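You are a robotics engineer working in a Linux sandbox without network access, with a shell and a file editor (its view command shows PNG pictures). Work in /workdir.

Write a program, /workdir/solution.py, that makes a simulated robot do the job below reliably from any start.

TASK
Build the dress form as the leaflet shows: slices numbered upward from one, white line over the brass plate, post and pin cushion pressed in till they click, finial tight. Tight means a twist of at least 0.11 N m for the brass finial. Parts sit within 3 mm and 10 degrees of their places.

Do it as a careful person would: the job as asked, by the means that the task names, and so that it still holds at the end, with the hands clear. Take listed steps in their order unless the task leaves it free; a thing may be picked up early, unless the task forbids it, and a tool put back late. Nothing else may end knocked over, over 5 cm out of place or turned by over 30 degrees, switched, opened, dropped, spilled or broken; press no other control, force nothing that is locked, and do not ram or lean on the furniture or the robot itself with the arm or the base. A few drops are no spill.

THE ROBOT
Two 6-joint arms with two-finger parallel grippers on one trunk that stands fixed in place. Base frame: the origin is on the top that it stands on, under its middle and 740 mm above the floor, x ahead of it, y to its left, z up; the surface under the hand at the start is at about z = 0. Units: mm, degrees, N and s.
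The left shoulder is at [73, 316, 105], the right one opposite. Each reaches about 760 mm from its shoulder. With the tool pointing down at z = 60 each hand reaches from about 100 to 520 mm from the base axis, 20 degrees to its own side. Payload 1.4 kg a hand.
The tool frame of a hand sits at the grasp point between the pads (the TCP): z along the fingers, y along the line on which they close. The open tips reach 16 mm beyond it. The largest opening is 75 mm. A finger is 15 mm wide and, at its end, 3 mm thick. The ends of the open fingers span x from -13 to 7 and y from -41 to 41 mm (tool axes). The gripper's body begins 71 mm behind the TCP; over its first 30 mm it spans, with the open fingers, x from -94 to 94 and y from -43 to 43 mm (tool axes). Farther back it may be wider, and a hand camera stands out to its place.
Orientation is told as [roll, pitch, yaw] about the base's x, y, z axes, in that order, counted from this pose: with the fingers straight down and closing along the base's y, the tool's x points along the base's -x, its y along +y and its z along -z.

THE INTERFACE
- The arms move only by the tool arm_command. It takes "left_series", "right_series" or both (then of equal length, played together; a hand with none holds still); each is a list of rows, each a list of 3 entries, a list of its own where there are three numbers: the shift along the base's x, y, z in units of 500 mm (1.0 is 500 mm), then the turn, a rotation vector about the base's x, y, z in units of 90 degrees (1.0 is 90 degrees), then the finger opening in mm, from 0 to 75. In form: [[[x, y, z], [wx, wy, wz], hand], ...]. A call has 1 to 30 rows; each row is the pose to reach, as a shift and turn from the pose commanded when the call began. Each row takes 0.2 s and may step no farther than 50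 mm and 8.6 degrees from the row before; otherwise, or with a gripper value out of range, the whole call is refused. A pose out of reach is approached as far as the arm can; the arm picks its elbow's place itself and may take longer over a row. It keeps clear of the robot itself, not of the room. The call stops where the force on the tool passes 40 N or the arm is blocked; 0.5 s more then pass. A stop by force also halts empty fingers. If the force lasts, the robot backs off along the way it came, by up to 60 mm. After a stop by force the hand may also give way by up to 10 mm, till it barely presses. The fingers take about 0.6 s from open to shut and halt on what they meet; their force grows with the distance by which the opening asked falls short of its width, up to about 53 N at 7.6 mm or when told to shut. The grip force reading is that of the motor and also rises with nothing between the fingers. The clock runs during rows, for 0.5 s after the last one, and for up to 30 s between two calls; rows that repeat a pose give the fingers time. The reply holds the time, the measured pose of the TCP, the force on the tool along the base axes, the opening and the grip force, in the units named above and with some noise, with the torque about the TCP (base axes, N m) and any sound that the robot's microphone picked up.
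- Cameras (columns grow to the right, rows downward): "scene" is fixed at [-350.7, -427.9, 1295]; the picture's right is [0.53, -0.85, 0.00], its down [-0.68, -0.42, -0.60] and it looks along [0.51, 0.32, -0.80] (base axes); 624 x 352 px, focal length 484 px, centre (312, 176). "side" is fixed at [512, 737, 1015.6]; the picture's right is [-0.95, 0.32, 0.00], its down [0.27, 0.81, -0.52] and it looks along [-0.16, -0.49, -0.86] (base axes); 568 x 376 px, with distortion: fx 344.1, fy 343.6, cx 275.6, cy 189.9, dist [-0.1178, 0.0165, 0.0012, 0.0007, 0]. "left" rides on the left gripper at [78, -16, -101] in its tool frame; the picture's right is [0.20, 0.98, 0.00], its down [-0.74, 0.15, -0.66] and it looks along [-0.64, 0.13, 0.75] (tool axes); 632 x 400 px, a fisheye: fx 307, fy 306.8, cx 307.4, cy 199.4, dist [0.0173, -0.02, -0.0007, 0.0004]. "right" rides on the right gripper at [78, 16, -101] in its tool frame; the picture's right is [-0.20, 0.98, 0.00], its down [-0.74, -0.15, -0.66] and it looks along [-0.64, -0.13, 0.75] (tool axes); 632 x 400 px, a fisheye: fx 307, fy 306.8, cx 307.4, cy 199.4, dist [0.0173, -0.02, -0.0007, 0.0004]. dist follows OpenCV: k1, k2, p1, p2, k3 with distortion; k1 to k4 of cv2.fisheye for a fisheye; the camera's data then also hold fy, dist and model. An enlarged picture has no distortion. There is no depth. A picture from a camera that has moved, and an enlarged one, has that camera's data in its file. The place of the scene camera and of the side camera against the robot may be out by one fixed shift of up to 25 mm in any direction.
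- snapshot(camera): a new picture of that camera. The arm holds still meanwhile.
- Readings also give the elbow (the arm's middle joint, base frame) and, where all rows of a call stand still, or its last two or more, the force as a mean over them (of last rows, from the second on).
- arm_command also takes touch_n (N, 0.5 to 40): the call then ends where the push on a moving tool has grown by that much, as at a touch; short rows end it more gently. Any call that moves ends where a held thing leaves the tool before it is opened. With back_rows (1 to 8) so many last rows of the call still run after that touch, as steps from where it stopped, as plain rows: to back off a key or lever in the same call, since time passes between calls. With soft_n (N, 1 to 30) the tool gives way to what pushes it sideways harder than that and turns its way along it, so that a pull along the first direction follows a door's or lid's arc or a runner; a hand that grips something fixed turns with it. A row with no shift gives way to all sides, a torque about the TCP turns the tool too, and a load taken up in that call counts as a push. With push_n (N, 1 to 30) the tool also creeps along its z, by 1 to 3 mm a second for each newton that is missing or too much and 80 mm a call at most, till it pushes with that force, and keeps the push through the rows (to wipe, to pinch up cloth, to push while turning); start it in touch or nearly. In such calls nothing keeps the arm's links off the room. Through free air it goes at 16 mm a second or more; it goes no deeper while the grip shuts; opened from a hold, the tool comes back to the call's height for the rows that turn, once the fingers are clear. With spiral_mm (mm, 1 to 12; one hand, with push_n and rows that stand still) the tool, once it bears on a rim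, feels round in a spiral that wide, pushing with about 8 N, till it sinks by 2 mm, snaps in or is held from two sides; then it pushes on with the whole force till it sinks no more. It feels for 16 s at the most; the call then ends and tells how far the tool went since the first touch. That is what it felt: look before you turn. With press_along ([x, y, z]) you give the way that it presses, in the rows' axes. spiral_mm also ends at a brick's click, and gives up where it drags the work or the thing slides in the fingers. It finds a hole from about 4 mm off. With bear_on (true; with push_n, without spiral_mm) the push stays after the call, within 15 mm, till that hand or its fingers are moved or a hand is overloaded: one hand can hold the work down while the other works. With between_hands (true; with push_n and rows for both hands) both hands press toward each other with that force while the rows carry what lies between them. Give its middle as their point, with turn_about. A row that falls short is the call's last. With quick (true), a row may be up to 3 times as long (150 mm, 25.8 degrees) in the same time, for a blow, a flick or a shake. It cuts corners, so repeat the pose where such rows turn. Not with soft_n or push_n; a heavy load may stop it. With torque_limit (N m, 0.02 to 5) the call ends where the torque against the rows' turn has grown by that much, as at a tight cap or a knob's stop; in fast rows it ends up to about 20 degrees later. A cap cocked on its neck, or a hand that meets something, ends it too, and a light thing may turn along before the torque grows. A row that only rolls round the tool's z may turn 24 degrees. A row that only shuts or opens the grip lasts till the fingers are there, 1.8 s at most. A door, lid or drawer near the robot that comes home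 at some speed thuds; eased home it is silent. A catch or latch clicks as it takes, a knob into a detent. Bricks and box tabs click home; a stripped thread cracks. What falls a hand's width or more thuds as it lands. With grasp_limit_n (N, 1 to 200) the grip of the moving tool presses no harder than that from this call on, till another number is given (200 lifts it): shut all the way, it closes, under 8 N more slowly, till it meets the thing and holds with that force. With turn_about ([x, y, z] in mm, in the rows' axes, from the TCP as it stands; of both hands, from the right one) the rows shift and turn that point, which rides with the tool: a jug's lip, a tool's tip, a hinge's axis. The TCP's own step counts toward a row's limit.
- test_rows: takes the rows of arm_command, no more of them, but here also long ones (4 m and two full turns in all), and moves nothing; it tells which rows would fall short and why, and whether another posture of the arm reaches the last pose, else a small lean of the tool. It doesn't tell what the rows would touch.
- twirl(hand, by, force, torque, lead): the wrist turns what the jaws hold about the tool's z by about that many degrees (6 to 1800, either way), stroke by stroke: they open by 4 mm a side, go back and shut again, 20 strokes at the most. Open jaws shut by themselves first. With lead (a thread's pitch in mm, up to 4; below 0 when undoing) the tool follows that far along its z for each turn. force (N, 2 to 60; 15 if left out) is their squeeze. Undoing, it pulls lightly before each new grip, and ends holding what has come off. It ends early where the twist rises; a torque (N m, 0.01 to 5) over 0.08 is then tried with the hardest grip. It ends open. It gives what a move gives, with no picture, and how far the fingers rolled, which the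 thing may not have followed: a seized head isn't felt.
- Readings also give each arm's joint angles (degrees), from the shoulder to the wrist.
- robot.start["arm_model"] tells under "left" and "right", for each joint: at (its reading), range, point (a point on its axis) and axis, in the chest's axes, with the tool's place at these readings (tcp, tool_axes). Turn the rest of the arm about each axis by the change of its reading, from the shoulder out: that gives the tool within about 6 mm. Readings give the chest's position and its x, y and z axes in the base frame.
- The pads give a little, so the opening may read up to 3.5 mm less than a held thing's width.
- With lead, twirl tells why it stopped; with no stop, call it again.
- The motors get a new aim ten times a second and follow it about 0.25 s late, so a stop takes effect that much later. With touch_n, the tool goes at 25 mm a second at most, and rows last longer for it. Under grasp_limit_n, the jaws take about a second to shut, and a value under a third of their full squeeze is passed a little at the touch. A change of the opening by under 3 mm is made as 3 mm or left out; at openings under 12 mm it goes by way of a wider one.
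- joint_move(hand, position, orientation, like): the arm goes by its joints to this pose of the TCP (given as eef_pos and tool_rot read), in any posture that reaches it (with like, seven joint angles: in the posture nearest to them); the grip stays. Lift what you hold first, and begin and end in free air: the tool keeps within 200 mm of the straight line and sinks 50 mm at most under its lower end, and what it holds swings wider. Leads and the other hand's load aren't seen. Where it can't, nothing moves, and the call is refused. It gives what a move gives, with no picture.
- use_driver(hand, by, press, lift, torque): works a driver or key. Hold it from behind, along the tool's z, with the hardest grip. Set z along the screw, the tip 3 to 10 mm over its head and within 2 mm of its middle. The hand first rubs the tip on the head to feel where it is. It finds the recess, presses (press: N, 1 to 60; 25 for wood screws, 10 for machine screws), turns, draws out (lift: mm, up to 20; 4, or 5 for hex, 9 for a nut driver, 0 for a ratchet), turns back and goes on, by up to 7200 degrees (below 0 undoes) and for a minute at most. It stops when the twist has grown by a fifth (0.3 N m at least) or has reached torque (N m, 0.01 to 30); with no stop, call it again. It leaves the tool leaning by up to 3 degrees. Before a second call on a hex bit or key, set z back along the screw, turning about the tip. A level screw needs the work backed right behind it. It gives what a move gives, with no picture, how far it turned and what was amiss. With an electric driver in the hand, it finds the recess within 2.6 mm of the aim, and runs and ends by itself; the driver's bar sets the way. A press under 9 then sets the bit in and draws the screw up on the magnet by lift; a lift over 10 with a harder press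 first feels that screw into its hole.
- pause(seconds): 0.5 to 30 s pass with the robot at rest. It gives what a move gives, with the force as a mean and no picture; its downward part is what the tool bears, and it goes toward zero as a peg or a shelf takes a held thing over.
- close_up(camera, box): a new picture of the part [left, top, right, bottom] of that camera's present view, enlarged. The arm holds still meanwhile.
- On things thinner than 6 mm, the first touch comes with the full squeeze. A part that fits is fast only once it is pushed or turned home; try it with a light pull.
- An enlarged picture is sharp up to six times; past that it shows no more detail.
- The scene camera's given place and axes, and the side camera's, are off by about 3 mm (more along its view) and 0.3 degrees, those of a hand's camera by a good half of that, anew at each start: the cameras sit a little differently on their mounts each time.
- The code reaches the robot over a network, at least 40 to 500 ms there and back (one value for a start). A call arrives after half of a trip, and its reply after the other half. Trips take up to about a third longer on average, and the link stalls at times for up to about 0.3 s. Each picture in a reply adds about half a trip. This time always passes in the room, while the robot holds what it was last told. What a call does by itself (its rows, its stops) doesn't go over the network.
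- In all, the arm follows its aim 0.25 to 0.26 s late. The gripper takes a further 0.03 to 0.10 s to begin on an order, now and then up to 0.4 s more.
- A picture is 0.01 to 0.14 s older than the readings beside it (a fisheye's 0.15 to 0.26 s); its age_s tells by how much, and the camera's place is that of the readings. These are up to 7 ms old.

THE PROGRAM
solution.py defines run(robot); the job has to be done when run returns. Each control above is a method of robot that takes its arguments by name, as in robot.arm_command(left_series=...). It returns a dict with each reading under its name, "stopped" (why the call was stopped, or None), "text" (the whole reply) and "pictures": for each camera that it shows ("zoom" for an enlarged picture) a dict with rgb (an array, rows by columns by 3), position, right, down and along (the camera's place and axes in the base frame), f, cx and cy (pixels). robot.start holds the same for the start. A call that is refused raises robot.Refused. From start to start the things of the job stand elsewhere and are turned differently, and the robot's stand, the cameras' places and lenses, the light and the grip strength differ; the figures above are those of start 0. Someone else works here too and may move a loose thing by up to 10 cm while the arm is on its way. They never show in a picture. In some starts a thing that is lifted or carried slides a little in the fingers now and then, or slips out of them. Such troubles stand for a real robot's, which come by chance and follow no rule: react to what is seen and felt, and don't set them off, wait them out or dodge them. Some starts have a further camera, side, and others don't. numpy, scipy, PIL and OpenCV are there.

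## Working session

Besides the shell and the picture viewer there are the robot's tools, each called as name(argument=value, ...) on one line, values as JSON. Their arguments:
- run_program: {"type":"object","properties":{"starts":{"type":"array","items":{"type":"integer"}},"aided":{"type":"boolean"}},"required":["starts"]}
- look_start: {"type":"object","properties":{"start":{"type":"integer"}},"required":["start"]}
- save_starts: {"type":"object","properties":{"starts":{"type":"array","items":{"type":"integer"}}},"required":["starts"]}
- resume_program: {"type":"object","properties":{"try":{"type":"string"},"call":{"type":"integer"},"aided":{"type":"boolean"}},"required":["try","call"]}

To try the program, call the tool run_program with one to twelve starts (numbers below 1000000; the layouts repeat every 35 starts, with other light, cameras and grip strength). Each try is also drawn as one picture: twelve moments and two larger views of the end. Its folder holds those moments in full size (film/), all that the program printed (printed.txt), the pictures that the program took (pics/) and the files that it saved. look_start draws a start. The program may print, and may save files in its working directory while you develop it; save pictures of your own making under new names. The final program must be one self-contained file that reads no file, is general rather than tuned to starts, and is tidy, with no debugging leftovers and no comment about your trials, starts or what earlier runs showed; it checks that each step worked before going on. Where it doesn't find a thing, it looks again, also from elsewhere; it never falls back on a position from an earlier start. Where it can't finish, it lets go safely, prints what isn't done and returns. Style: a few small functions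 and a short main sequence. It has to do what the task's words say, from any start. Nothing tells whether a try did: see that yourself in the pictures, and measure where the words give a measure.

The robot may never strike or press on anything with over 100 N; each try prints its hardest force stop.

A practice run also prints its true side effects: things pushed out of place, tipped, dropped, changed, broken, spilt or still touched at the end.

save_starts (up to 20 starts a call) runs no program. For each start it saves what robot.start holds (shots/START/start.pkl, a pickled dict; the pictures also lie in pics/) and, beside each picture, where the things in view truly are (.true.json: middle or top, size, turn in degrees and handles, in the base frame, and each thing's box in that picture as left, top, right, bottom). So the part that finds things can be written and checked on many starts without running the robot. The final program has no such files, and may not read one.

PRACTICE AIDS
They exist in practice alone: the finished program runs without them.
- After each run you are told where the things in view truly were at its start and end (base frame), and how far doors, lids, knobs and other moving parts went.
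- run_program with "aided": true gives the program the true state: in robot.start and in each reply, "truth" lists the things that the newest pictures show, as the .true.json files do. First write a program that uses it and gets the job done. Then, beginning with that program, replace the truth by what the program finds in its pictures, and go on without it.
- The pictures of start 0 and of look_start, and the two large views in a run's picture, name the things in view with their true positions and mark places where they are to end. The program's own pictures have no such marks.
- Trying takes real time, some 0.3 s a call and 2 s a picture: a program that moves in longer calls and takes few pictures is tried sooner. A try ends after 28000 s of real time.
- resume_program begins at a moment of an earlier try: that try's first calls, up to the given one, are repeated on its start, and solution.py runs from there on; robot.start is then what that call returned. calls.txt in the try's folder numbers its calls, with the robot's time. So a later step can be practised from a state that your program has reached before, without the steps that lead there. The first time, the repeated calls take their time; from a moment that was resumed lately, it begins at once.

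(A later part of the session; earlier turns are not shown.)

```bash
cd /workdir && cat src/j_job.py
```

```text
# ---------------------------------------------------------------- the job

def watch(bench, arm, point, anew=False):
    """Brings the other arm's camera to where it sees a point from beside the working hand; anew asks for another side."""
    other = bench.other(arm)
    before = unit((other.pose @ other.mount())[:3, 3] - point)

    def dislike(sights, distances):
        hidden = 2 * (1 - np.abs(sights @ arm.pose[:3, 1])) * (arm.load is not bench.post)
        return distances / 120 + hidden + 3 * np.abs(sights[:, 2] - 0.35) + anew * 12 * (sights @ before) ** 8

    viewpoint(bench, other, around(point, 20), dislike)


def side_view(bench, arm, point):
    """The other arm's picture of a point, set right by where it shows the load; none if it does not show it."""
    pose, picture = arm.pose @ arm.held, bench.other(arm).close_up(point + 12 * UP, 55)
    seen = locate(Guess(arm.load, pose, [picture.without(arm.hulls, 3)], (4, 4, 4, 0.3, 0.3, 0.3)), step=1.5)
    trace("side", picture.without(arm.hulls, 3), part=arm.load.name, pose=seen.pose, score=seen.score, was=pose)
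    picture.pose = shifted(picture.pose, (pose - seen.pose)[:3, 3])
    return [picture.without(arm.hulls, 2)] * (seen.score > 0.38)


def measure_pair(bench, arm, target, point, own):
    """Measures the load and what it goes on, near a point, in the same pictures."""
    part, hand, was = arm.load, arm.pose, bench.base.pose @ target.seat

    def aim(pictures, pose, spread):
        load = [apply(hand @ arm.held, part.solid)]
        return Guess(target, pose, [picture.without(load, 2) for picture in pictures], (*spread, 0.1, 0.1, 0.3), frame(at=point))

    pictures = [own, *side_view(bench, arm, point)]
    if part is bench.post:
        watch(bench, arm, point, anew=True)
        pictures += side_view(bench, arm, point)
    found = locate(aim([own], was, (4, 4, 1.5)))
    if len(pictures) > 1:
        found = locate(aim(pictures, found.pose, (3, 3, 3)))
    guesses = [held_guess(arm, pictures), aim(pictures, found.pose, (4, 4, 1.5 * len(pictures)))]
    (pose, found), met = fit_together(guesses, [guess.pose for guess in guesses], [0.01, 3, 3][:len(pictures)], 2.5 + 2 * (part is bench.post))
    trace("align", pictures[-3 + (len(pictures) > 2)] if len(pictures) > 2 else own, part=part.name, pose=pose, score=share(met[0]), was=hand @ arm.held, target=(target.name, found, share(met[1])), **({"side": pictures[-1]} if len(pictures) > 1 else {}))
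    if min(map(share, met)) < 0.3:
        raise Failed(f"the {part.name} and the {target.name} are not seen as they should be")
    if target is bench.base:
        pose, found = shifted(np.array([pose, found]), UP * (was - found)[2, 3] * (part is bench.post))
    arm.held = inv(hand) @ pose
    bench.set_base(flat((found @ inv(target.seat))[:3, 3], heading(found[:3, 0])))


def align(bench, arm, target, place):
    """Holds the load at a place in the base's frame, as the cameras see it against the target."""
    for _ in range(6):
        was, held, point = bench.base.pose, arm.held, apply(bench.base.pose, place[:3, 3]) - 10 * UP
        arm.settle(was @ place @ inv(held), within=0.6)
        own = arm.close_up(arm.pose[:3, 3] if arm.load is bench.post else point, 50)
        check_held(arm, own)
        if apart(held, arm.held)[0] < 5:
            measure_pair(bench, arm, target, point, own)
        error = inv(bench.base.pose @ place) @ arm.pose @ arm.held
        trace("error", arm, error=error[:3, 3], turn=rotvec(error))
        if norm(error[:3, 3] * [1, 1, 0.5]) < 1.5 and norm(rotvec(error)) < 1.5 and apart(was, bench.base.pose)[0] < 1:
            return
    if norm(error[:2, 3]) > 2.5 or norm(rotvec(error)) > 2.5:
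        raise Failed(f"the {arm.load.name} cannot be held steady over its place")


def sink(arm, start, depth, steer=False):
    """Lowers the hand in small steps till it is so deep under a pose or gets no further. Tells if it got there."""
    lead = 0.0
    while (left := arm.pose[2, 3] - start[2, 3] + depth) > 1 and lead < 12:
        was, by = arm.pose, min(3.5, left + 0.5)
        stopped = arm.line(shifted(arm.goal, 0.7 * steer * ((start - was) @ arm.held)[:3, 3] * [1, 1, 0] - by * UP))
        lead = 12 if stopped else max(0.0, lead + by + (arm.pose - was)[2, 3])
        trace("sink", arm, depth=(start - arm.pose)[2, 3], lead=lead, off=(arm.pose - start)[:2, 3], turn=rotvec(arm.pose @ inv(start)))
    return lead < 12


def wiggle(arm, axis):
    """Circles and twists the hand a little about an upright axis, with the push that is on it."""
    hand = arm.goal
    arm.follow([shifted(turned(hand, UP * 2.5 * np.sin(np.radians(a / 2)), axis), 3 * toward(a)) for a in range(0, 720, 45)] + [hand])
    trace("wiggle", arm)


def ease(arm, by):
    """Takes the push off the hand after it has been sunk onto something."""
    arm.line(shifted(arm.goal, by * UP))
    arm.reckon()


def depth_of(arm, entry):
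    return (entry - arm.pose)[2, 3]


def press_home(arm):
    """Presses down ever harder till it clicks."""
    arm.aim = origin = arm.joints
    for force in range(6, 37, 5):
        if arm.clicked or arm.press(origin, force):
            break
        trace("press", arm, force=force)
    arm.press(arm.joints, 1)
    arm.reckon()
    return arm.clicked


def look_at_base(bench, arm):
    base, hiding = bench.base, [part.points for part in bench.parts if part.mounted]
    picture = arm.close_up(base.pose[:3, 3], 65).without(hiding)
    fit = locate(Guess(base, base.pose, [picture], (6, 6, 1.5, 0.2, 0.2, 3)))
    trace("base", picture, part="base", pose=fit.pose, score=fit.score, was=base.pose)
    if fit.score < 0.4:
        base.lose(base.middle)
        raise Failed("the base is not where it was")
    bench.set_base(fit.pose)


def check_base(bench):
    """Measures where the base stands, from the side of its brass plate; seeks it if it is not there."""
    with contextlib.suppress(Failed):
        if bench.base.pose is not None:
            pose = bench.base.pose
            arm, wished = free_arm(bench, pose[:3, 3]), unit(UP - pose[:3, 0])
            viewpoint(bench, arm, around(pose[:3, 3], 40), lambda sights, distances: distances / 200 + 2 * norm(sights - wished))
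            look_at_base(bench, arm)
    seek(bench, bench.base)
    bench.set_base(bench.base.pose)


def clear_way(bench):
    """Moves aside the parts that the turning base would hit or the finished form would shut in."""
    for part in bench.parts:
        for _ in range(3):
            seek(bench, part)
            distance, early = norm((part.points - bench.base.pose[:3, 3])[:, :2]).min(), part in (bench.cushion, bench.post)
            if distance > SWEEP and (early or distance > 250 or any(len(picks(bench, arm, part, True)[0]) for arm in bench.arms)):
                break
            choices = grasps(part)
            costs = preference(part, choices, 15)
            restage(bench, part, choices[np.argsort(costs)[:80]], np.sort(costs)[:80], True)


def turn_base(bench):
    """Turns the base so that the arm can hold slices by their narrow way at the top of the post."""
    arm, base = bench.builder, bench.base
    by = wrap(heading(base.pose[:3, 3] - arm.foot) - heading(base.pose[:3, 1]), 180)
    if abs(by) < 20:
        return
    by -= 8 * np.sign(by)
    choices = np.array([pinch(UP * base.waist, azimuth, tilt, base.depth) for azimuth in range(0, 360, 90) for tilt in (0, 10, 20)])
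    room = bench.room(arm, base, alone=True)
    sweep = np.array([turned(base.pose, UP * angle, base.pose[:3, 3]) @ choices for angle in np.linspace(0, by, 8)])
    cost = np.where(room.margin(np.concatenate([sweep, hover(sweep)]), 50) > 0, 0, np.inf).max(0) + strain(arm, sweep.reshape(-1, 4, 4)).reshape(8, -1).max(0)
    grasp = choices[cost.argmin()]
    arm.grip(50)
    bench.move(arm, hover(base.pose @ grasp))
    look_at_base(bench, arm)
    arm.settle(hover(base.pose @ grasp, 25))
    arm.line(base.pose @ grasp, step=6, rest=1)
    arm.grip(0, 40)
    hand = arm.pose
    arm.play(arm.joints_for(np.array([turned(hand, UP * angle, base.pose[:3, 3]) for angle in np.linspace(0, by, 20)])), rest=1)
    moved = arm.pose @ inv(hand) @ base.pose
    bench.set_base(flat([*moved[:2, 3], base.pose[2, 3]], heading(moved[:3, 0])))
    arm.grip(50)
    arm.line(hover(arm.pose), rest=1)
    look_at_base(bench, arm)


def places_for(part, height):
    """A part's poses over its seat that are all the same to it, in the base's frame."""
    turns = [0] if part.number else range(0, 360, 90 if part.name == "post" else 15)
    return np.array([frame(at=UP * (height - part.seat[2, 3])) @ part.seat @ flat((0, 0, 0), turn) for turn in turns])


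def entry_height(bench, part):
    """Height of a part's bottom, in the base's frame, as it comes to what it goes on."""
    return {bench.cushion: 11.5, bench.post: SOCKET}.get(part, POST)


def placing_costs(bench, room, part, choices):
    """For each grasp and each of the part's equal places: how awkward it is to bring the part there."""
    places = bench.base.pose @ places_for(part, entry_height(bench, part))
    hands = places[None] @ choices[:, None]
    costs = sum(strain(room.arm, shifted(hands, UP * up).reshape(-1, 4, 4)) for up in (18, -12)).reshape(hands.shape[:2])
    costs += np.abs(wrap(heading(-hands[..., :3, 0]) - heading(places[0, :3, 3] - room.arm.foot))) / 90
    for i in range(len(choices)):
        for k in np.argsort(costs[i])[:4]:
            if costs[i, k] < 9 and room.margin([shifted(hands[i, k], UP * up) for up in (18, 4 if by_hole(part, choices[i]) else -8)], opening(part, choices[i])).min() >= 4:
                costs[i, np.arange(len(places)) != k] = np.inf
                break
        else:
            costs[i] = np.inf
    return costs


def fetch(bench, part):
    """Gets a part into the building arm's hand, held so that it can be mounted."""
    arm = bench.builder
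    seek(bench, part)
    if part is bench.post:
        examine_post(bench)
    for _ in range(4):
        choices, room = grasps(part), bench.room(arm, part, alone=True)
        costs = placing_costs(bench, room, part, choices).min(1) + preference(part, choices, 10 if part is bench.cushion else 40)
        choices, costs = choices[np.isfinite(costs)], costs[np.isfinite(costs)]
        if not len(choices):
            raise Failed(f"the {part.name} cannot be brought to its place")
        total = costs + grasp_costs(room, part, part.pose @ choices, choices) + worn(part, choices)
        if total.min() < costs.min() + 6 + len(part.tried):
            trace("fetch", arm, part=part.name, cost=(total.min(), costs.min()), tilt=lean(choices[total.argmin()] @ np.diag([1, -1, -1, 1])))
            take(bench, arm, part, choices[total.argmin()])
            return arm
        restage(bench, part, choices[costs < costs.min() + 3], costs[costs < costs.min() + 3])
    raise Failed(f"the {part.name} cannot be grasped the right way")


def summit(bench):
    """What shows of the post's upper end, as a thing to aim at."""
    post, last = bench.post, [part for part in bench.parts if part.mounted][-1]
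    top = 0 if last is post else last.seat[2, 3] + last.height
    shape = [post.shape[post.shape[:, 2] > top]]
    if top > POST - 25:
        shape.append(last.shape + np.pad(last.seat[:3, 3], (0, 10)))
    return Thing("post", np.concatenate(shape), post.solid, seat=post.seat)


def insert(bench, part, enter, above=5.0):
    """Fetches a part, holds it right over what it goes on and lets it enter there; if it does not, it is aimed anew."""
    arm, height = fetch(bench, part), entry_height(bench, part)
    costs = placing_costs(bench, bench.room(arm, part, alone=True), part, inv(arm.held)[None])[0]
    if not np.isfinite(costs).any():
        raise Failed(f"the {part.name} sits badly in the fingers")
    place = places_for(part, height + above)[costs.argmin()]
    bench.move(arm, shifted(bench.base.pose @ place @ inv(arm.held), UP * 14))
    watch(bench, arm, apply(bench.base.pose, place[:3, 3]))
    check_held(arm)
    for _ in range(4):
        align(bench, arm, summit(bench) if height == POST else bench.base, place)
        entry, arm.sounds = shifted(bench.base.pose @ place @ inv(arm.held), -UP * above), ""
        if enter(bench, arm, entry):
            return release(arm)
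        trace("STUCK", arm)
        arm.line(shifted(arm.goal, UP * (entry - arm.goal)[2, 3] + 15 * UP), step=5, rest=1)
    raise Failed(f"the {part.name} does not go into its place")


def onto_pin(bench, arm, entry):
    sink(arm, entry, 0, steer=True)
    sink(arm, entry, 11.5)
    return press_home(arm)


def into_socket(bench, arm, entry):
    if sink(arm, entry, 4, steer=True) and not sink(arm, entry, SOCKET - 3):
        ease(arm, 8)
    return depth_of(arm, entry) > 14


def onto_tip(bench, arm, entry):
    sink(arm, entry, 0, steer=True)
    if not sink(arm, entry, 9):
        ease(arm, 8)
    return depth_of(arm, entry) > 3


def over_post(bench, arm, entry):
    """Guides the load down the post as far as the hand can."""
    part = arm.load
    if by_hole(part, inv(arm.held)):
        return sink(arm, entry, 7.5, steer=True)
    room = bench.room(arm, *(other for other in bench.parts if other is not bench.post))
    depths = np.arange(1, POST - part.seat[2, 3], 3.0)
    clear = room.margin(shifted(entry, -UP * depths[:, None]), opening(part, inv(arm.held))) >= 4
    depth = depths[np.logical_and.accumulate(clear)].max(initial=8)
    if not sink(arm, entry, min(depth, 10), steer=True):
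        return False
    if not sink(arm, entry, min(depth, 22)):
        wiggle(arm, bench.base.middle)
        ease(arm, 6)
        if not sink(arm, entry, min(depth, 22)):
            return False
    stopped = arm.line(shifted(arm.goal, UP * (depth_of(arm, entry) - depth)), step=5, touch_n=5)
    trace("down", arm, depth=depth_of(arm, entry), want=depth, off=(arm.pose - entry)[:2, 3], stopped=str(stopped))
    return True


def mount_cushion(bench, cushion):
    insert(bench, cushion, onto_pin)


def backed(hand, by):
    return shifted(hand, -by * hand[..., :3, 2])


def mount_post(bench, post):
    """Stands the post in its socket, and then takes it by its top to press it home."""
    arm = bench.builder
    if post.pose is None or lean(post.pose) > 20:
        insert(bench, post, into_socket, 9)
    post.pose = bench.base.pose @ frame(at=UP * 4)
    choices = np.array([pinch(UP * (POST - below), azimuth, tilt, 9) for azimuth in range(0, 360, 90) for tilt in (10, 15, 20, 25) for below in (55, 65)])
    hands, radial = post.pose @ choices, heading(post.pose[:3, 3] - arm.foot)
    cost = strain(arm, hands) + strain(arm, backed(hands, 30)) + np.abs(choices[:, 2, 2] + 1) * 10 + np.abs(wrap(heading(-hands[:, :3, 0]) - radial)) / 30
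    before = shifted(hands[cost.argmin()], -55 * toward(heading(-hands[cost.argmin(), :3, 0])) - 20 * UP)
    arm.grip(40)
    bench.move(arm, before)
    arm.settle(before, within=1.5)
    picture = arm.close_up(apply(post.pose, UP * 170), 45)
    fit = locate(Guess(post, post.pose, [picture], (5, 5, 0.3, 1.5, 1.5, 1), post.pose @ frame(at=UP * 200)), tries=4)
    trace("top", picture, part="post", pose=fit.pose, score=fit.score, was=post.pose)
    if fit.score < 0.35:
        post.lose(post.middle)
        raise Failed("the post does not stand in its socket")
    arm.line(fit.pose @ choices[cost.argmin()], step=6, rest=1)
    arm.settle(fit.pose @ choices[cost.argmin()])
    holding = arm.grip(0) > 5
    arm.line(hands[cost.argmin()], step=2, rest=1)
    clicked = holding and press_home(arm)
    arm.grip(40)
    arm.line(before, rest=1)
    if not clicked:
        raise Failed("the post does not click")


def on_post(bench, part, height):
    """Looks from the side for a part on the post, at about a height over the base. Returns its pose or None."""
    pose = bench.base.pose @ places_for(part, height)[0]
    arm, point = bench.other(bench.builder), apply(pose, UP * part.height)
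    viewpoint(bench, arm, around(point, 25), lambda sights, distances: distances / 250 + 2 * np.abs(sights[:, 2] - 0.65))
    post = apply(bench.base.pose, box((-5, 5), (-5, 5), (height + part.height, POST)).reshape(-1, 3))
    picture = arm.close_up(point, part.radius + 18).without([post, *bench.other(arm).hulls], 0.5)
    guess = Guess(part, pose, [picture], (2.5, 2.5, 3, 1, 1, 2 if part.number else 0.1))
    if height == part.seat[2, 3]:
        fit = locate(guess)
    else:
        fit = locate_widely(guess, itertools.product((0, 12, -12), (0, 12, -12), (0,)), (3, 3, 5, 6, 6, 6))
    value = merit(bench, part, fit, [picture])
    trace("seat", picture, part=part.name, pose=fit.pose, score=fit.score, was=pose, merit=value)
    return fit.pose if max(value, fit.score - 0.1) > 0.4 else None


def shake_down(bench, part):
    """Pinches a part that has caught on the post's tip, and wiggles it."""
    arm = free_arm(bench, part.middle)
    hand = pinch(part.middle, heading(part.middle - arm.foot), 45, 6)
    arm.grip(75)
    bench.move(arm, backed(hand, 45))
    arm.line(hand, step=6, rest=1)
    arm.grip(0, 6)
    wiggle(arm, part.middle)
    arm.grip(75)
    arm.line(backed(hand, 45), rest=1)


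def settled(bench, part):
    """Tells if a part sits in its place on the post; one that has caught on the tip is shaken down first."""
    for _ in range(3):
        if on_post(bench, part, part.seat[2, 3]) is not None:
            return True
        part.pose = on_post(bench, part, SHOULDER_AT)
        if part.pose is None:
            break
        shake_down(bench, part)
    part.lose(*part.hints, bench.base.middle)
    return False


def mount_on_post(bench, part):
    """Threads a part on the post, unless it has got there already after it left the hand."""
    if not (part.pose is None and part.tried and settled(bench, part)):
        insert(bench, part, over_post)
        part.pose = bench.base.pose @ part.seat
        if not settled(bench, part):
            raise Failed(f"the {part.name} is not in its place")


def finial_gap(bench, arm):
    """Measures the finial on the tip. Returns its height over the neck ring."""
    finial, ring = bench.finial, bench.parts[-2]
    picture = arm.close_up(finial.middle - 6 * UP, 40)
    fit = locate(Guess(finial, flat(finial.pose[:3, 3]), [picture], (2, 2, 2, 0.3, 0.3, 0.1)))
    trace("finial", picture, part="finial", pose=fit.pose, score=fit.score, was=flat(finial.pose[:3, 3]))
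    if fit.score < 0.4:
        finial.lose(finial.middle)
        raise Failed("the finial is not on the tip")
    finial.pose = fit.pose
    below = locate(Guess(ring, flat([*fit.pose[:2, 3], ring.pose[2, 3]]), [picture.without([finial.points], 0.5)], (0.5, 0.5, 2, 0.3, 0.3, 0.1)))
    return (fit.pose - below.pose)[2, 3] - ring.height


def swing_range(bench, arm, hand):
    """The angles between which the hand can swing about the post's axis."""
    angles, room = np.arange(-52, 53, 4.0), bench.room(arm, *bench.parts[-3:], bench.post)
    poses = np.array([turned(hand, UP * angle, bench.finial.middle) for angle in angles])
    free = (room.margin(poses, 36) >= 8) & (strain(arm, poses) + strain(arm, shifted(poses, -10 * UP)) < 2)
    stretches, _ = ndimage.label(free)
    angles = angles[stretches == stretches[len(angles) // 2]]
    if not free[len(free) // 2] or np.ptp(angles) < 30:
        raise Failed("no room to turn the finial")
    return angles.min(), angles.max()


def swing(arm, hand, axis, end, **options):
    """Swings the hand about an upright axis to an angle from a pose."""
    start = wrap(heading(arm.pose[:3, 1]) - heading(hand[:3, 1]))
    angles = np.linspace(start, end, int(abs(end - start) / 6) + 2)[1:]
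    arm.reckon()
    return arm.follow([turned(hand, UP * angle, axis) for angle in angles], rest=2, **options)


def stroke(arm, hand, axis, start, end, torque):
    """Turns the finial by one stroke. Tells if that was ended by the torque."""
    swing(arm, hand, axis, start)
    arm.settle(turned(hand, UP * start, axis), 1.2, 3)
    arm.grip(0, 40)
    T0 = arm.value("wrist_torque")
    stopped = swing(arm, shifted(hand, -0.5 * UP), axis, end, torque_limit=torque)
    trace("swing", arm, a=wrap(heading(arm.pose[:3, 1]) - heading(hand[:3, 1])), T0=100 * T0, T=100 * arm.value("wrist_torque"), stopped=str(stopped))
    arm.grip(36)
    return "torque" in str(stopped)


def mount_finial(bench, finial):
    """Sets the finial on the tip and screws it down till two strokes in a row end at the torque."""
    if finial.pose is None or finial.pose[2, 3] < POST / 2:
        insert(bench, finial, onto_tip)
    arm, stops = free_arm(bench, finial.middle), 0

    def hand():
        return pinch(apply(finial.pose, UP * 9), heading(finial.middle - arm.foot), 65, 6)

    arm.grip(36)
    bench.move(arm, backed(hand(), 45))
    finial_gap(bench, arm)
    low, high = swing_range(bench, arm, hand())
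    arm.line(hand(), step=8, rest=1)
    try:
        for _ in range(int(4000 / (high - low))):
            gap = finial_gap(bench, arm)
            trace("gap", round(gap, 1))
            if stops >= 2 and gap < 4.5:
                return
            if stops >= 2:
                stroke(arm, hand(), finial.middle, low, high, 0.35)
                stops = 0
            else:
                stops = (stops + 1) * stroke(arm, hand(), finial.middle, high, low, 0.18)
        raise Failed("the finial does not get tight")
    finally:
        arm.reckon()
        arm.line(backed(arm.pose, 45), rest=1)
```

```bash
cd /workdir && cat src/k_main.py dev/trace.py dev/full.py dev/guard.py sub.py build.py tr.sh; cat devlib.py
```

```text
# ---------------------------------------------------------------- the main sequence

def mount(bench, part):
    steps = {bench.cushion: mount_cushion, bench.post: mount_post, bench.finial: mount_finial}
    steps.get(part, mount_on_post)(bench, part)
    part.mounted, part.pose = True, bench.base.pose @ part.seat


def locate_all(bench):
    """Takes a closer look for whatever the survey did not show."""
    for thing in (bench.base, *bench.parts):
        seek(bench, thing)
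    examine_post(bench)


def free_hands(bench):
    """Puts back what the hands hold, or notes where it has left them."""
    for arm in bench.arms:
        arm.reckon()
        if arm.load and arm.empty:
            arm.load.lose(arm.pose[:3, 3], arm.load.middle)
            arm.load = None
            arm.line(hover(arm.pose, 30), rest=1)
        elif arm.load:
            put(bench, arm, arm.load.pose)


def persist(bench, step, *args, attempts=7):
    """Does a step; where it goes wrong, frees the hands, looks at the base and tries again."""
    for attempt in range(attempts):
        try:
            if attempt:
                free_hands(bench)
            if attempt and step is not survey:
                check_base(bench)
            return step(bench, *args)
        except (Failed, bench.arms[0].robot.Refused) as failure:
            print("Trying again:", failure)
            trace("FAILED", failure)
    raise Missing(f"it went wrong {attempts} times")


def leave(bench):
    """Takes both hands, empty, away from the work."""
    with contextlib.suppress(Failed):
        free_hands(bench)
    for arm in bench.arms:
        with contextlib.suppress(Failed):
            bench.park(arm)


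def run(robot):
    bench = Bench(robot)
    try:
        persist(bench, survey)
        persist(bench, locate_all)
        persist(bench, clear_way)
        persist(bench, turn_base)
        for part in bench.parts:
            persist(bench, mount, part)
        print("The dress form is built.")
    except Missing as reason:
        print(f"Giving up, as {reason}. Not mounted:", ", ".join(part.name for part in bench.parts if not part.mounted))
    leave(bench)
LOG = []
OUT = open("trace.txt", "w")


def trace(tag, what, **more):
    import pickle
    np.set_printoptions(suppress=True, precision=1, linewidth=250)
    if isinstance(what, Picture):
        strip = lambda p: {**p.__dict__, "_free": None, "_smoothed": {}, "mask": np.packbits(p.free), "rgb": cv2.imencode(".jpg", p.rgb, [1, 97, cv2.IMWRITE_JPEG_SAMPLING_FACTOR, cv2.IMWRITE_JPEG_SAMPLING_FACTOR_444])[1]}
        if "side" in more:
            more["side"] = strip(more["side"])
        with open("log.pkl", "ab") as f:
            pickle.dump((tag, strip(what), more), f)
        line = f"#{len(LOG)} {tag} {more.get('part')} score {more.get('score', 0):.2f}"
        LOG.append(tag)
        if "pose" in more:
            line += f" at {more['pose'][:3, 3]} lean {lean(more['pose']):.0f}"
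        if "was" in more:
            line += f" moved {(more['pose'] - more['was'])[:3, 3]} {rotvec(more['pose'] @ inv(more['was']))}"
        if "target" in more:
            line += f" | {more['target'][0]} {more['target'][1][:3, 3]} {more['target'][2]:.2f}"
    elif isinstance(what, Arm):
        line = f"{tag} {what.name} t={what.reply.get('t')} {what.pose[:3, 3]} F{what.value('wrist_force')} gap {what.value('finger_gap')} " + " ".join(
            f"{k}={np.round(v, 1) if not isinstance(v, str) else v}" for k, v in more.items())
    else:
        line = f"{tag} {what} {more}"
    print(line, file=OUT, flush=True)




class Counted:
    def __init__(self, robot, first=0):
        self._robot, self.calls, self.last = robot, first, robot.start
        self.start, self.Refused = robot.start, robot.Refused

    def __getattr__(self, name):
        def call(**k):
            reply = getattr(self._robot, name)(**k)
            self.calls += 1
            self.last = reply if "left_eef_pos" in reply else self.last
            heard = [l for l in reply.get("text", "").splitlines() if l.startswith("heard")]
            if heard or reply.get("stopped"):
                print(f"!! call {self.calls} t={reply.get('t')} {heard} {reply.get('stopped')}", file=OUT, flush=True)
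            return reply
        return call


def plain(o):
    if isinstance(o, Picture):
        return ("Picture", {**o.__dict__, "_free": None, "_smoothed": {}})
    if isinstance(o, Ground):
        return ("Ground", o.heights.astype(np.float16))
    return ("raw", o)


def unplain(o):
    if o[0] == "Picture":
        p = Picture.__new__(Picture)
        p.__dict__.update(o[1])
        return p
    return Ground(o[1]) if o[0] == "Ground" else o[1]


def checkpoint(bench, name):
    import pickle, time
    robot = bench.arms[0].robot
    robot.pause(seconds=0.5)
    state = dict(calls=robot.calls, t=robot.last.get("t"), start=(robot.start["arm_model"], {k: v for k, v in robot.start.items() if k not in ("pictures", "truth")}, {n: robot.start["pictures"][n] for n in ("left", "right")}), key=list(robot.last["left_eef_pos"]) + list(robot.last["right_eef_pos"]), name=name,
                 arms=[{k: plain(v) for k, v in a.__dict__.items() if k not in ("robot", "reply", "load", "fisheye")} for a in bench.arms],
                 loads=[a.load and a.load.name for a in bench.arms],
                 bench={k: plain(v) for k, v in bench.__dict__.items() if isinstance(v, (Ground, float, int, np.ndarray))},
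                 parts=[{k: v for k, v in p.__dict__.items() if k not in ("shape", "solid", "seat", "waist", "depth", "discs")} for p in bench.parts + [bench.base]])
    import gzip
    pickle.dump(state, gzip.open(f"ckpt_{robot.calls}_{state['t']}.pkz", "wb", 1))
    print(f"== checkpoint call {robot.calls} t={state['t']} cpu={time.process_time():.0f} before {name}", file=OUT, flush=True)


def restored(robot):
    import pickle, glob, gzip
    now = robot.start
    for f in sorted(glob.glob("/workdir/runs/*/ckpt_*.pkz"), reverse=True):
        if abs(float(f[:-4].split("_")[-1]) - now["t"]) > 0.3:
            continue
        state = pickle.load(gzip.open(f, "rb"))
        if abs(state["t"] - now["t"]) < 0.3 and np.abs(np.subtract(state["key"], list(now["left_eef_pos"]) + list(now["right_eef_pos"]))).max() < 1:
            break
    else:
        assert now["t"] < 5, "no checkpoint here"
        return None
    import os
    calls = [int(l.split()[0]) for l in open(os.path.dirname(f) + "/calls.txt") if "pause" in l and abs(float(l.split()[1]) - state["t"]) < 0.3]
    robot = Counted(robot, calls[0])
    robot.start = {**state["start"][1], "pictures": state["start"][2]}
    bench = Bench(robot)
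    for arm, d, load in zip(bench.arms, state["arms"], state["loads"]):
        arm.__dict__.update({k: unplain(v) for k, v in d.items()})
        arm.reply, arm.load = now, next((p for p in bench.parts if p.name == load), None)
        if arm.aim.ndim == 2:
            arm.reckon()
    bench.__dict__.update({k: unplain(v) for k, v in state["bench"].items()})
    for p, d in zip(bench.parts + [bench.base], state["parts"]):
        p.__dict__.update(d)
    print("restored", f, state["name"], file=OUT, flush=True)
    return bench


_persist = persist


def persist(bench, step, *args, **k):
    import time
    trace("==", step.__name__, part=args and args[0].name, cpu=round(time.process_time()))
    _persist(bench, step, *args, **k)
    checkpoint(bench, f"after {step.__name__} {args and args[0].name}")


def run(robot):
    bench = restored(robot) or Bench(Counted(robot))
    try:
        if bench.centre is None:
            persist(bench, survey)
            import pickle
            pickle.dump((bench.arms[0].robot.start, [{**p.__dict__, "_free": None, "_smoothed": {}} for p in bench.pictures]), open("survey2.pkl", "wb"))
        if not bench.cushion.mounted:
            if not getattr(bench, "located", 0):
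                bench.located = 1
                persist(bench, locate_all)
            if STOP == "locate":
                return
            persist(bench, clear_way)
            persist(bench, turn_base)
        for part in bench.parts:
            if not part.mounted:
                persist(bench, mount, part)
            if part.name == STOP:
                return
        print("The dress form is built.")
    except Missing as reason:
        print(f"Giving up, as {reason}. Not mounted:", ", ".join(part.name for part in bench.parts if not part.mounted))
    leave(bench)
    trace("end", bench.arms[0], calls=bench.arms[0].robot.calls)


STOP = None


_run = run


def run(robot):
    import traceback
    try:
        _run(robot)
    except Exception as e:
        open("crash.txt", "w").write(traceback.format_exc())
        print("CRASH", repr(e)[:200])
def sub(p, old, new):
    p=p if '/' in p or p.endswith('.py') else [f for f in __import__('glob').glob('/workdir/src/*.py') if f.split('/')[-1].startswith(p)][0]
    s=open(p).read(); assert s.count(old)==1,(p,old,s.count(old)); open(p,'w').write(s.replace(old,new))
def cut(p, start, end, new):
    """replace from the start marker up to (not including) the end marker"""
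    p=[f for f in __import__('glob').glob('/workdir/src/*.py') if f.split('/')[-1].startswith(p)][0]
    s=open(p).read(); assert s.count(start)==1,(p,start,s.count(start)); i=s.index(start); j=s.index(end,i+1) if end else len(s)
    open(p,'w').write(s[:i]+new+s[j:])
import sys, glob
src=''.join(open(f).read() for f in sorted(glob.glob('/workdir/src/*.py')))
open('/workdir/lib.py','w').write(src)
tail=''.join(open(f).read() for f in sys.argv[1:])
open('/workdir/solution.py','w').write(src+('\n\n'+tail if tail else ''))
print(len(src.splitlines()),'lines')
#!/bin/bash
# tr.sh RUN START FROM_REGEX [N] [exclude regex]
awk "/$3/{p=1} p" /workdir/runs/$1_start$2/trace.txt | grep -Ev "${5:-^sink|^press| side | around }" | sed -E 's/ +/ /g; s/\[ /[/g; s/ t=[0-9.]+//; s/ F\[[^]]*\]//; s/score //; s/array//g' | cut -c1-${W:-150} | head -${4:-40}
import pickle, glob, os, numpy as np, cv2
import lib
from lib import *
from truth import truth
class R: pass
def mk(d):
    p=Picture.__new__(Picture); p.__dict__.update(d); p._smoothed={}; return p
def load(k, redo=False):
    cache=f'/workdir/data/cal{k}.pkl'
    f=sorted(glob.glob(f'/workdir/runs/*_start{k}/survey.pkl'))[0]
    start,ds=pickle.load(open(f,'rb'))
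    r=R(); r.start=start
    arms=[Arm(r,'left'),Arm(r,'right')]
    if os.path.exists(cache) and not redo:
        errs,ds,points=pickle.load(open(cache,'rb'))
        for a,e in zip(arms,errs): a.errors=e
        pics=[mk(d) for d in ds]
    else:
        pics=[mk(d) for d in ds]
        points=calibrate(arms,pics)
        for p in pics: p._free=None
        pickle.dump(([a.errors for a in arms],[p.__dict__ for p in pics],points),open(cache,'wb'))
    return arms,pics,points
def save(name,rgb):
    cv2.imwrite(f'/workdir/v/{name}.png',np.ascontiguousarray(np.clip(rgb,0,255).astype(np.uint8)[...,::-1]))
def mosaic(pics,xs,ys,z):
    P=np.stack([*np.meshgrid(xs,ys,indexing='ij'),np.full((len(xs),len(ys)),float(z))],-1)
    best=np.zeros(P.shape[:2]); img=np.zeros(P.shape,np.float32)
    for p in pics:
        px=p.project(P); d=P-p.eye
        res=p.focal[0]/norm(d)*np.abs(unit(d)[...,2])*p.shows(px)
        m=res>best; img[m]=p.colours(px)[m]; best=np.maximum(best,res)
    return img

class M:
    def __init__(s,shape,discs=()): s.shape,s.discs=shape,discs
def draw(model,pose,pic,size=None,crop=None):
    im=pic.rgb.copy(); k=1
    pts=in_sight(model.shape,apply(inv(pose),pic.eye),model.discs)[0]
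    px=pic.project(apply(pose,pts))
    if crop:
        c=pic.project(apply(pose,model.shape[:,:3].mean(0))); h=max(12,crop*pic.focal[0]/norm(pose[:3,3]-pic.eye)); k=size/(2*h)
        A=np.array([[k,0,size/2-k*c[0]],[0,k,size/2-k*c[1]]]); im=cv2.warpAffine(im,A,(size,size),flags=cv2.INTER_CUBIC); px=px@A[:,:2].T+A[:,2]
    elif size:
        k=size/im.shape[1]; im=cv2.resize(im,None,fx=k,fy=k,interpolation=cv2.INTER_AREA); px=(px+.5)*k-.5
    for u,v in px: cv2.circle(im,(int(u*16),int(v*16)),16,(0,255,255),-1,cv2.LINE_AA,4)
    return im
def sheet(name,ims,C):
    ims=list(ims)
    while len(ims)%C: ims.append(0*ims[0])
    save(name,np.vstack([np.hstack(ims[i:i+C]) for i in range(0,len(ims),C)]))
def text(im,s,row=0):
    cv2.putText(im,s,(3,13+14*row),0,.45,(255,255,0),1,cv2.LINE_AA); return im
np.set_printoptions(suppress=True,linewidth=220,precision=2)
def getlog(n,k='*'):
    f=open(glob.glob(f'/workdir/runs/{n:03d}_start{k}/log.pkl')[0],'rb'); out=[]
    def pic(d):
        p=mk(d)
        if p.rgb.ndim<3: p.rgb=cv2.imdecode(p.rgb,1)
        if 'mask' in d: p._free=np.unpackbits(d['mask'])[:p.rgb.shape[0]*p.rgb.shape[1]].reshape(p.rgb.shape[:2])>0
        return p
    while True:
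        try: t,d,m=pickle.load(f)
        except EOFError: return out
        if 'side' in m: m['side']=pic(m['side'])
        out.append((t,pic(d),m))
KIT={p.name:p for p in kit()+[base_plate()]}
def overlay(pic,items,size=400):
    im=pic.rgb.copy(); im[~pic.free]=(im[~pic.free]*.6+[30,0,0]).astype(np.uint8)
    k=size/im.shape[1]; im=cv2.resize(im,(size,int(im.shape[0]*k)),interpolation=cv2.INTER_AREA)
    for (model,pose),c in zip(items,[(0,255,255),(255,255,0),(255,0,255)]*20):
        px=(pic.project(apply(pose,in_sight(model.shape,apply(inv(pose),pic.eye),model.discs)[0]))+.5)*k-.5
        for u,v in px: cv2.circle(im,(int(u*16),int(v*16)),12,c,-1,cv2.LINE_AA,4)
    out=np.zeros((size,size,3),np.uint8); out[:len(im)]=im[:size]
    return out
def show(n,idx,k='*',size=400,C=4,name='a'):
    L=getlog(n,k); ims=[]
    for i in idx:
        t,p,m=L[i]; items=[(KIT[m['part']],m['pose'])] if 'pose' in m else []
        if 'target' in m: items.append((KIT[m['target'][0]],m['target'][1]))
        for q in [p]+([m['side']] if 'side' in m else []): ims.append(text(overlay(q,items,size),f"#{i} {t} {m.get('part')} {m.get('score',0):.2f}"))
    sheet(name,ims,C)
lib.trace=lambda *a,**k: print('  ',*a,k or '')
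def bench_for(k):
    arms,pics,P=load(k)
    b=Bench(arms[0].robot); b.arms=arms
    return b,pics,P
def mapped(k,redo=False):
    b,pics,P=bench_for(k); f=f'/workdir/data/map{k}.pkl'
    if redo or not os.path.exists(f):
        map_table(b,pics,P); pickle.dump((b.arms[0].stand,b.centre,b.wood,b.floor.heights,b.fixed.heights,b.sheet),open(f,'wb'))
    else:
        L,b.centre,b.wood,fl,fx,b.sheet=pickle.load(open(f,'rb')); b.floor,b.fixed=Ground(fl),Ground(fx)
        for a in b.arms: a.stand=L
        for p in pics: p.pose=L@p.pose
    return b,pics
STARTS=(0,2,4,5,7,8,9,12,13,16,17,18)
def true_parts(k):
    """name -> (middle, truth entry) in the calibrated frame"""
    s=pickle.load(open('/workdir/data/gauge.pkl','rb'))[k]; out={}
    for t in truth(k):
        c=np.array(t['centre'],float); w=(c[0]+1j*c[1])*s[0]+s[1]
        if 'slice' in t['name']:
            cands=[n for n in range(1,13) if ['blue','pink','yellow','green'][(n-1)%4] in t['name']]
            n='slice %d'%min(cands,key=lambda n: abs(np.ptp(KIT[f'slice {n}'].solid[:,1])-t['size'][0])+abs(np.ptp(KIT[f'slice {n}'].solid[:,0])-t['size'][1]))
        else: n=next((m for m in ('neck ring','collar','stem','neck','cushion','finial','post') if m in t['name']),t['name'])
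        out[n]=(np.array([w.real,w.imag,c[2]]),dict(t,yaw=t['yaw']+np.degrees(np.angle(s[0]))))
    return out
def searched(k):
    b,pics=mapped(k); f=f'/tmp/search{k}.pkl'; c=b.centre
    if os.path.exists(f):
        L=pickle.load(open(f,'rb')); oh=lib.overhead; it=iter(L); lib.overhead=lambda *a:next(it); S=Search(b,pics,c,560,.34); lib.overhead=oh
    else:
        oh=lib.overhead; L=[]; lib.overhead=lambda *a:(L.append(oh(*a)),L[-1])[1]; S=Search(b,pics,c,560,.34); lib.overhead=oh; pickle.dump(L,open(f,'wb'))
    return b,pics,S
def ckpt(n,k,call=None):
    import gzip
    fs=sorted(glob.glob(f'/workdir/runs/{n:03d}_start{k}/ckpt_{call or "*"}_*.pkz'),key=lambda f:int(f.split('_')[-2]))
    s=pickle.load(gzip.open(fs[-1],'rb')); r=R(); r.start={**s['start'][1],'pictures':s['start'][2]}; b=Bench(r)
    un=lambda o: Ground(o[1]) if o[0]=='Ground' else o[1]
    for a,d in zip(b.arms,s['arms']):
        a.__dict__.update({k:un(v) for k,v in d.items()}); T=links(a.aim,a.foot)[-1]; q=a.aim
        a.reply={**r.start,a.name+'_eef_pos':T[:3,3],a.name+'_tool_rot':Rotation.from_matrix(T[:3,:3]@DOWN).as_euler('xyz',degrees=True),a.name+'_joint angles':[-a.side*q[0],q[1],0,q[2],q[3],90+a.side*q[4],a.side*q[5]]}
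    b.__dict__.update({k:un(v) for k,v in s['bench'].items()})
    for p,d in zip(b.parts+[b.base],s['parts']): p.__dict__.update(d)
    return b
_L={}
def log(n,k):
    if (n,k) not in _L: _L.clear(); _L[n,k]=getlog(n,k)
    return _L[n,k]
def shows(items,size=300,C=4):
    ims=[]
    for n,k,i in items:
        t,p,m=log(n,k)[i]; it=[(KIT[m['part']],m['pose'])] if 'pose' in m else []
        ims.append(text(overlay(p,it,size),f"{k}#{i} {t} {m.get('part')} {m.get('score',0):.2f}"))
    sheet('a',ims,C)
```

```bash
cd /workdir && for k in 2 4 8 13; do echo "--- $k"; grep -E "^swing|^gap|^!!| finial finial|FAILED" runs/033_start$k/trace.txt | awk '/^gap/{p=1} p' | awk '/FAILED/{print; exit} {print}' | tail -9 | sed -E 's/ +/ /g; s/\[ /[/g; s/ t=[0-9.]+//; s/score //' | cut -c1-210; done
```

```text
--- 2
gap 3.4 {}
!! call 1254 [] stopped in row 17 (left hand): the torque grew by the amount asked; the commanded pose is now the measured one
swing left [320.6 147.6 271.8] F[0.5 0.3 0.6] gap 23.0 a=-40.1 T0=[-3. 3. -3.] T=[2. -5. -21.] stopped=stopped in row 17 (left hand): the torque grew by the amount asked; the commanded pose is now the measured 
#234 finial finial 0.80 at [323.6 141.6 254.9] lean 0 moved [0.7 0.8 -0.3] [-0. -0. 0.]
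gap 3.1 {}
!! call 1260 [] stopped in row 2 (left hand): the torque grew by the amount asked; the commanded pose is now the measured one
swing left [318.1 140.9 271.9] F[0.3 0.6 0. ] gap 23.0 a=50.9 T0=[-5. 0. -8.] T=[6. 3. -21.] stopped=stopped in row 2 (left hand): the torque grew by the amount asked; the commanded pose is now the measured one
#235 finial finial 0.81 at [323.1 142.8 255. ] lean 0 moved [-0.4 1.2 0.1] [-0. -0. 0.]
gap 3.1 {}
--- 4
swing left [321.5 153.8 272.4] F[-1.6 3.9 2.4] gap 23.0 a=-51.1 T0=[-4. -5. 2.] T=[-5. 3. -1.] stopped=None
#219 finial finial 0.83 at [322.9 147.2 255.8] lean 0 moved [-0. -0.2 -0.3] [-0. -0. 0.]
gap 3.1 {}
swing left [321.3 154.1 271.5] F[-1.4 2.6 1.2] gap 22.7 a=-51.3 T0=[-1. -5. 2.] T=[-7. -5. 7.] stopped=None
#220 finial finial 0.79 at [323. 147.1 255.3] lean 0 moved [0.1 -0.1 -0.4] [-0.1 -0. 0. ]
gap 2.8 {}
swing left [325.8 155.6 270.8] F[-0.4 3.3 1.3] gap 23.0 a=-50.6 T0=[-14. -12. 0.] T=[-2. -1. 5.] stopped=None
#221 finial finial 0.39 at [325.1 147.7 255.2] lean 0 moved [2.1 0.6 -0.1] [-0. 0. -0.]
FAILED the finial is not on the tip {}
--- 8
#252 finial finial 0.83 at [322.4 143.1 255.8] lean 0 moved [0.1 0.1 0.1] [-0. -0. 0.]
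gap 3.7 {}
swing left [322.5 150.3 272.5] F[-1.6 1.1 -0.3] gap 23.1 a=-51.2 T0=[0. -4. 1.] T=[-3. -12. 5.] stopped=None
#253 finial finial 0.77 at [322.6 143.1 255.6] lean 0 moved [0.2 0.1 -0.2] [-0.1 -0. 0. ]
gap 3.4 {}
!! call 1310 [] stopped in row 19 (left hand): the torque grew by the amount asked; the commanded pose is now the measured one
swing left [328.7 151.7 273.6] F[1. 1.5 0. ] gap 23.1 a=-50.4 T0=[-2. -4. 4.] T=[-9. 16. -13.] stopped=stopped in row 19 (left hand): the torque grew by the amount asked; the commanded pose is now the measured 
#254 finial finial 0.28 at [323.1 143.4 255.1] lean 0 moved [0.6 0.3 -0.5] [-0. 0. 0.]
FAILED the finial is not on the tip {}
--- 13
#268 finial finial 0.70 at [331.7 311.6 255.8] lean 0 moved [-0.2 -0.3 -0.3] [-0. -0. 0.]
gap 3.7 {}
swing left [328.3 316.3 272.1] F[-3.5 0.3 1.7] gap 22.6 a=-52.2 T0=[-2. -5. 1.] T=[12. -14. -3.] stopped=None
#269 finial finial 0.73 at [331.8 311.4 255.3] lean 0 moved [0.1 -0.2 -0.5] [-0. -0. -0.]
gap 3.4 {}
!! call 1287 [] stopped in row 18 (left hand): the torque grew by the amount asked; the commanded pose is now the measured one
swing left [330.8 322.3 272.9] F[-2.1 1.9 0.3] gap 23.0 a=-44.5 T0=[1. 0. 5.] T=[-3. -13. -4.] stopped=stopped in row 18 (left hand): the torque grew by the amount asked; the commanded pose is now the measured 
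#270 finial finial 0.30 at [332.1 311.7 254.9] lean 0 moved [0.2 0.2 -0.5] [-0. -0. -0.]
FAILED the finial is not on the tip {}
```

```bash
cd /workdir && grep -n "checkpoint" runs/033_start7/trace.txt | tail -3; grep -n -A12 "after mount pin cushion" runs/033_start7/trace.txt | cut -c1-160; sed -n 1,3p runs/033_start7/calls.txt | cut -c1-200; tail -32 runs/033_start7/calls.txt | cut -c1-120 | head -12
```

```text
20:== checkpoint call 101 t=287.1 cpu=95 before after clear_way ()
24:== checkpoint call 117 t=318.5 cpu=96 before after turn_base ()
59:== checkpoint call 179 t=413.4 cpu=105 before after mount pin cushion
59:== checkpoint call 179 t=413.4 cpu=105 before after mount pin cushion
60-== mount {'part': 'post', 'cpu': 105}
61-FAILED the left arm was stopped on its way: out of reach {}
62-FAILED the left arm was stopped on its way: out of reach {}
63-FAILED the left arm was stopped on its way: out of reach {}
64-FAILED the left arm was stopped on its way: out of reach {}
65-FAILED the left arm was stopped on its way: out of reach {}
66-FAILED the left arm was stopped on its way: out of reach {}
67-FAILED the left arm was stopped on its way: out of reach {}
68-end left t=458.6 [204.1 338.8 189.5] F[-0.5  0.1 -0.5] gap 74.9 calls=195
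1 6.3 s arm_command
2 6.6 s snapshot
3 13.1 s arm_command
164 390.4 s close_up
165 391.3 s close_up
166 392.6 s arm_command
167 393.7 s arm_command
168 394.8 s arm_command
169 395.9 s arm_command
170 396.9 s arm_command
171 398.0 s arm_command
172 399.0 s arm_command
173 401.1 s arm_command
174 402.9 s arm_command
175 404.8 s arm_command
```

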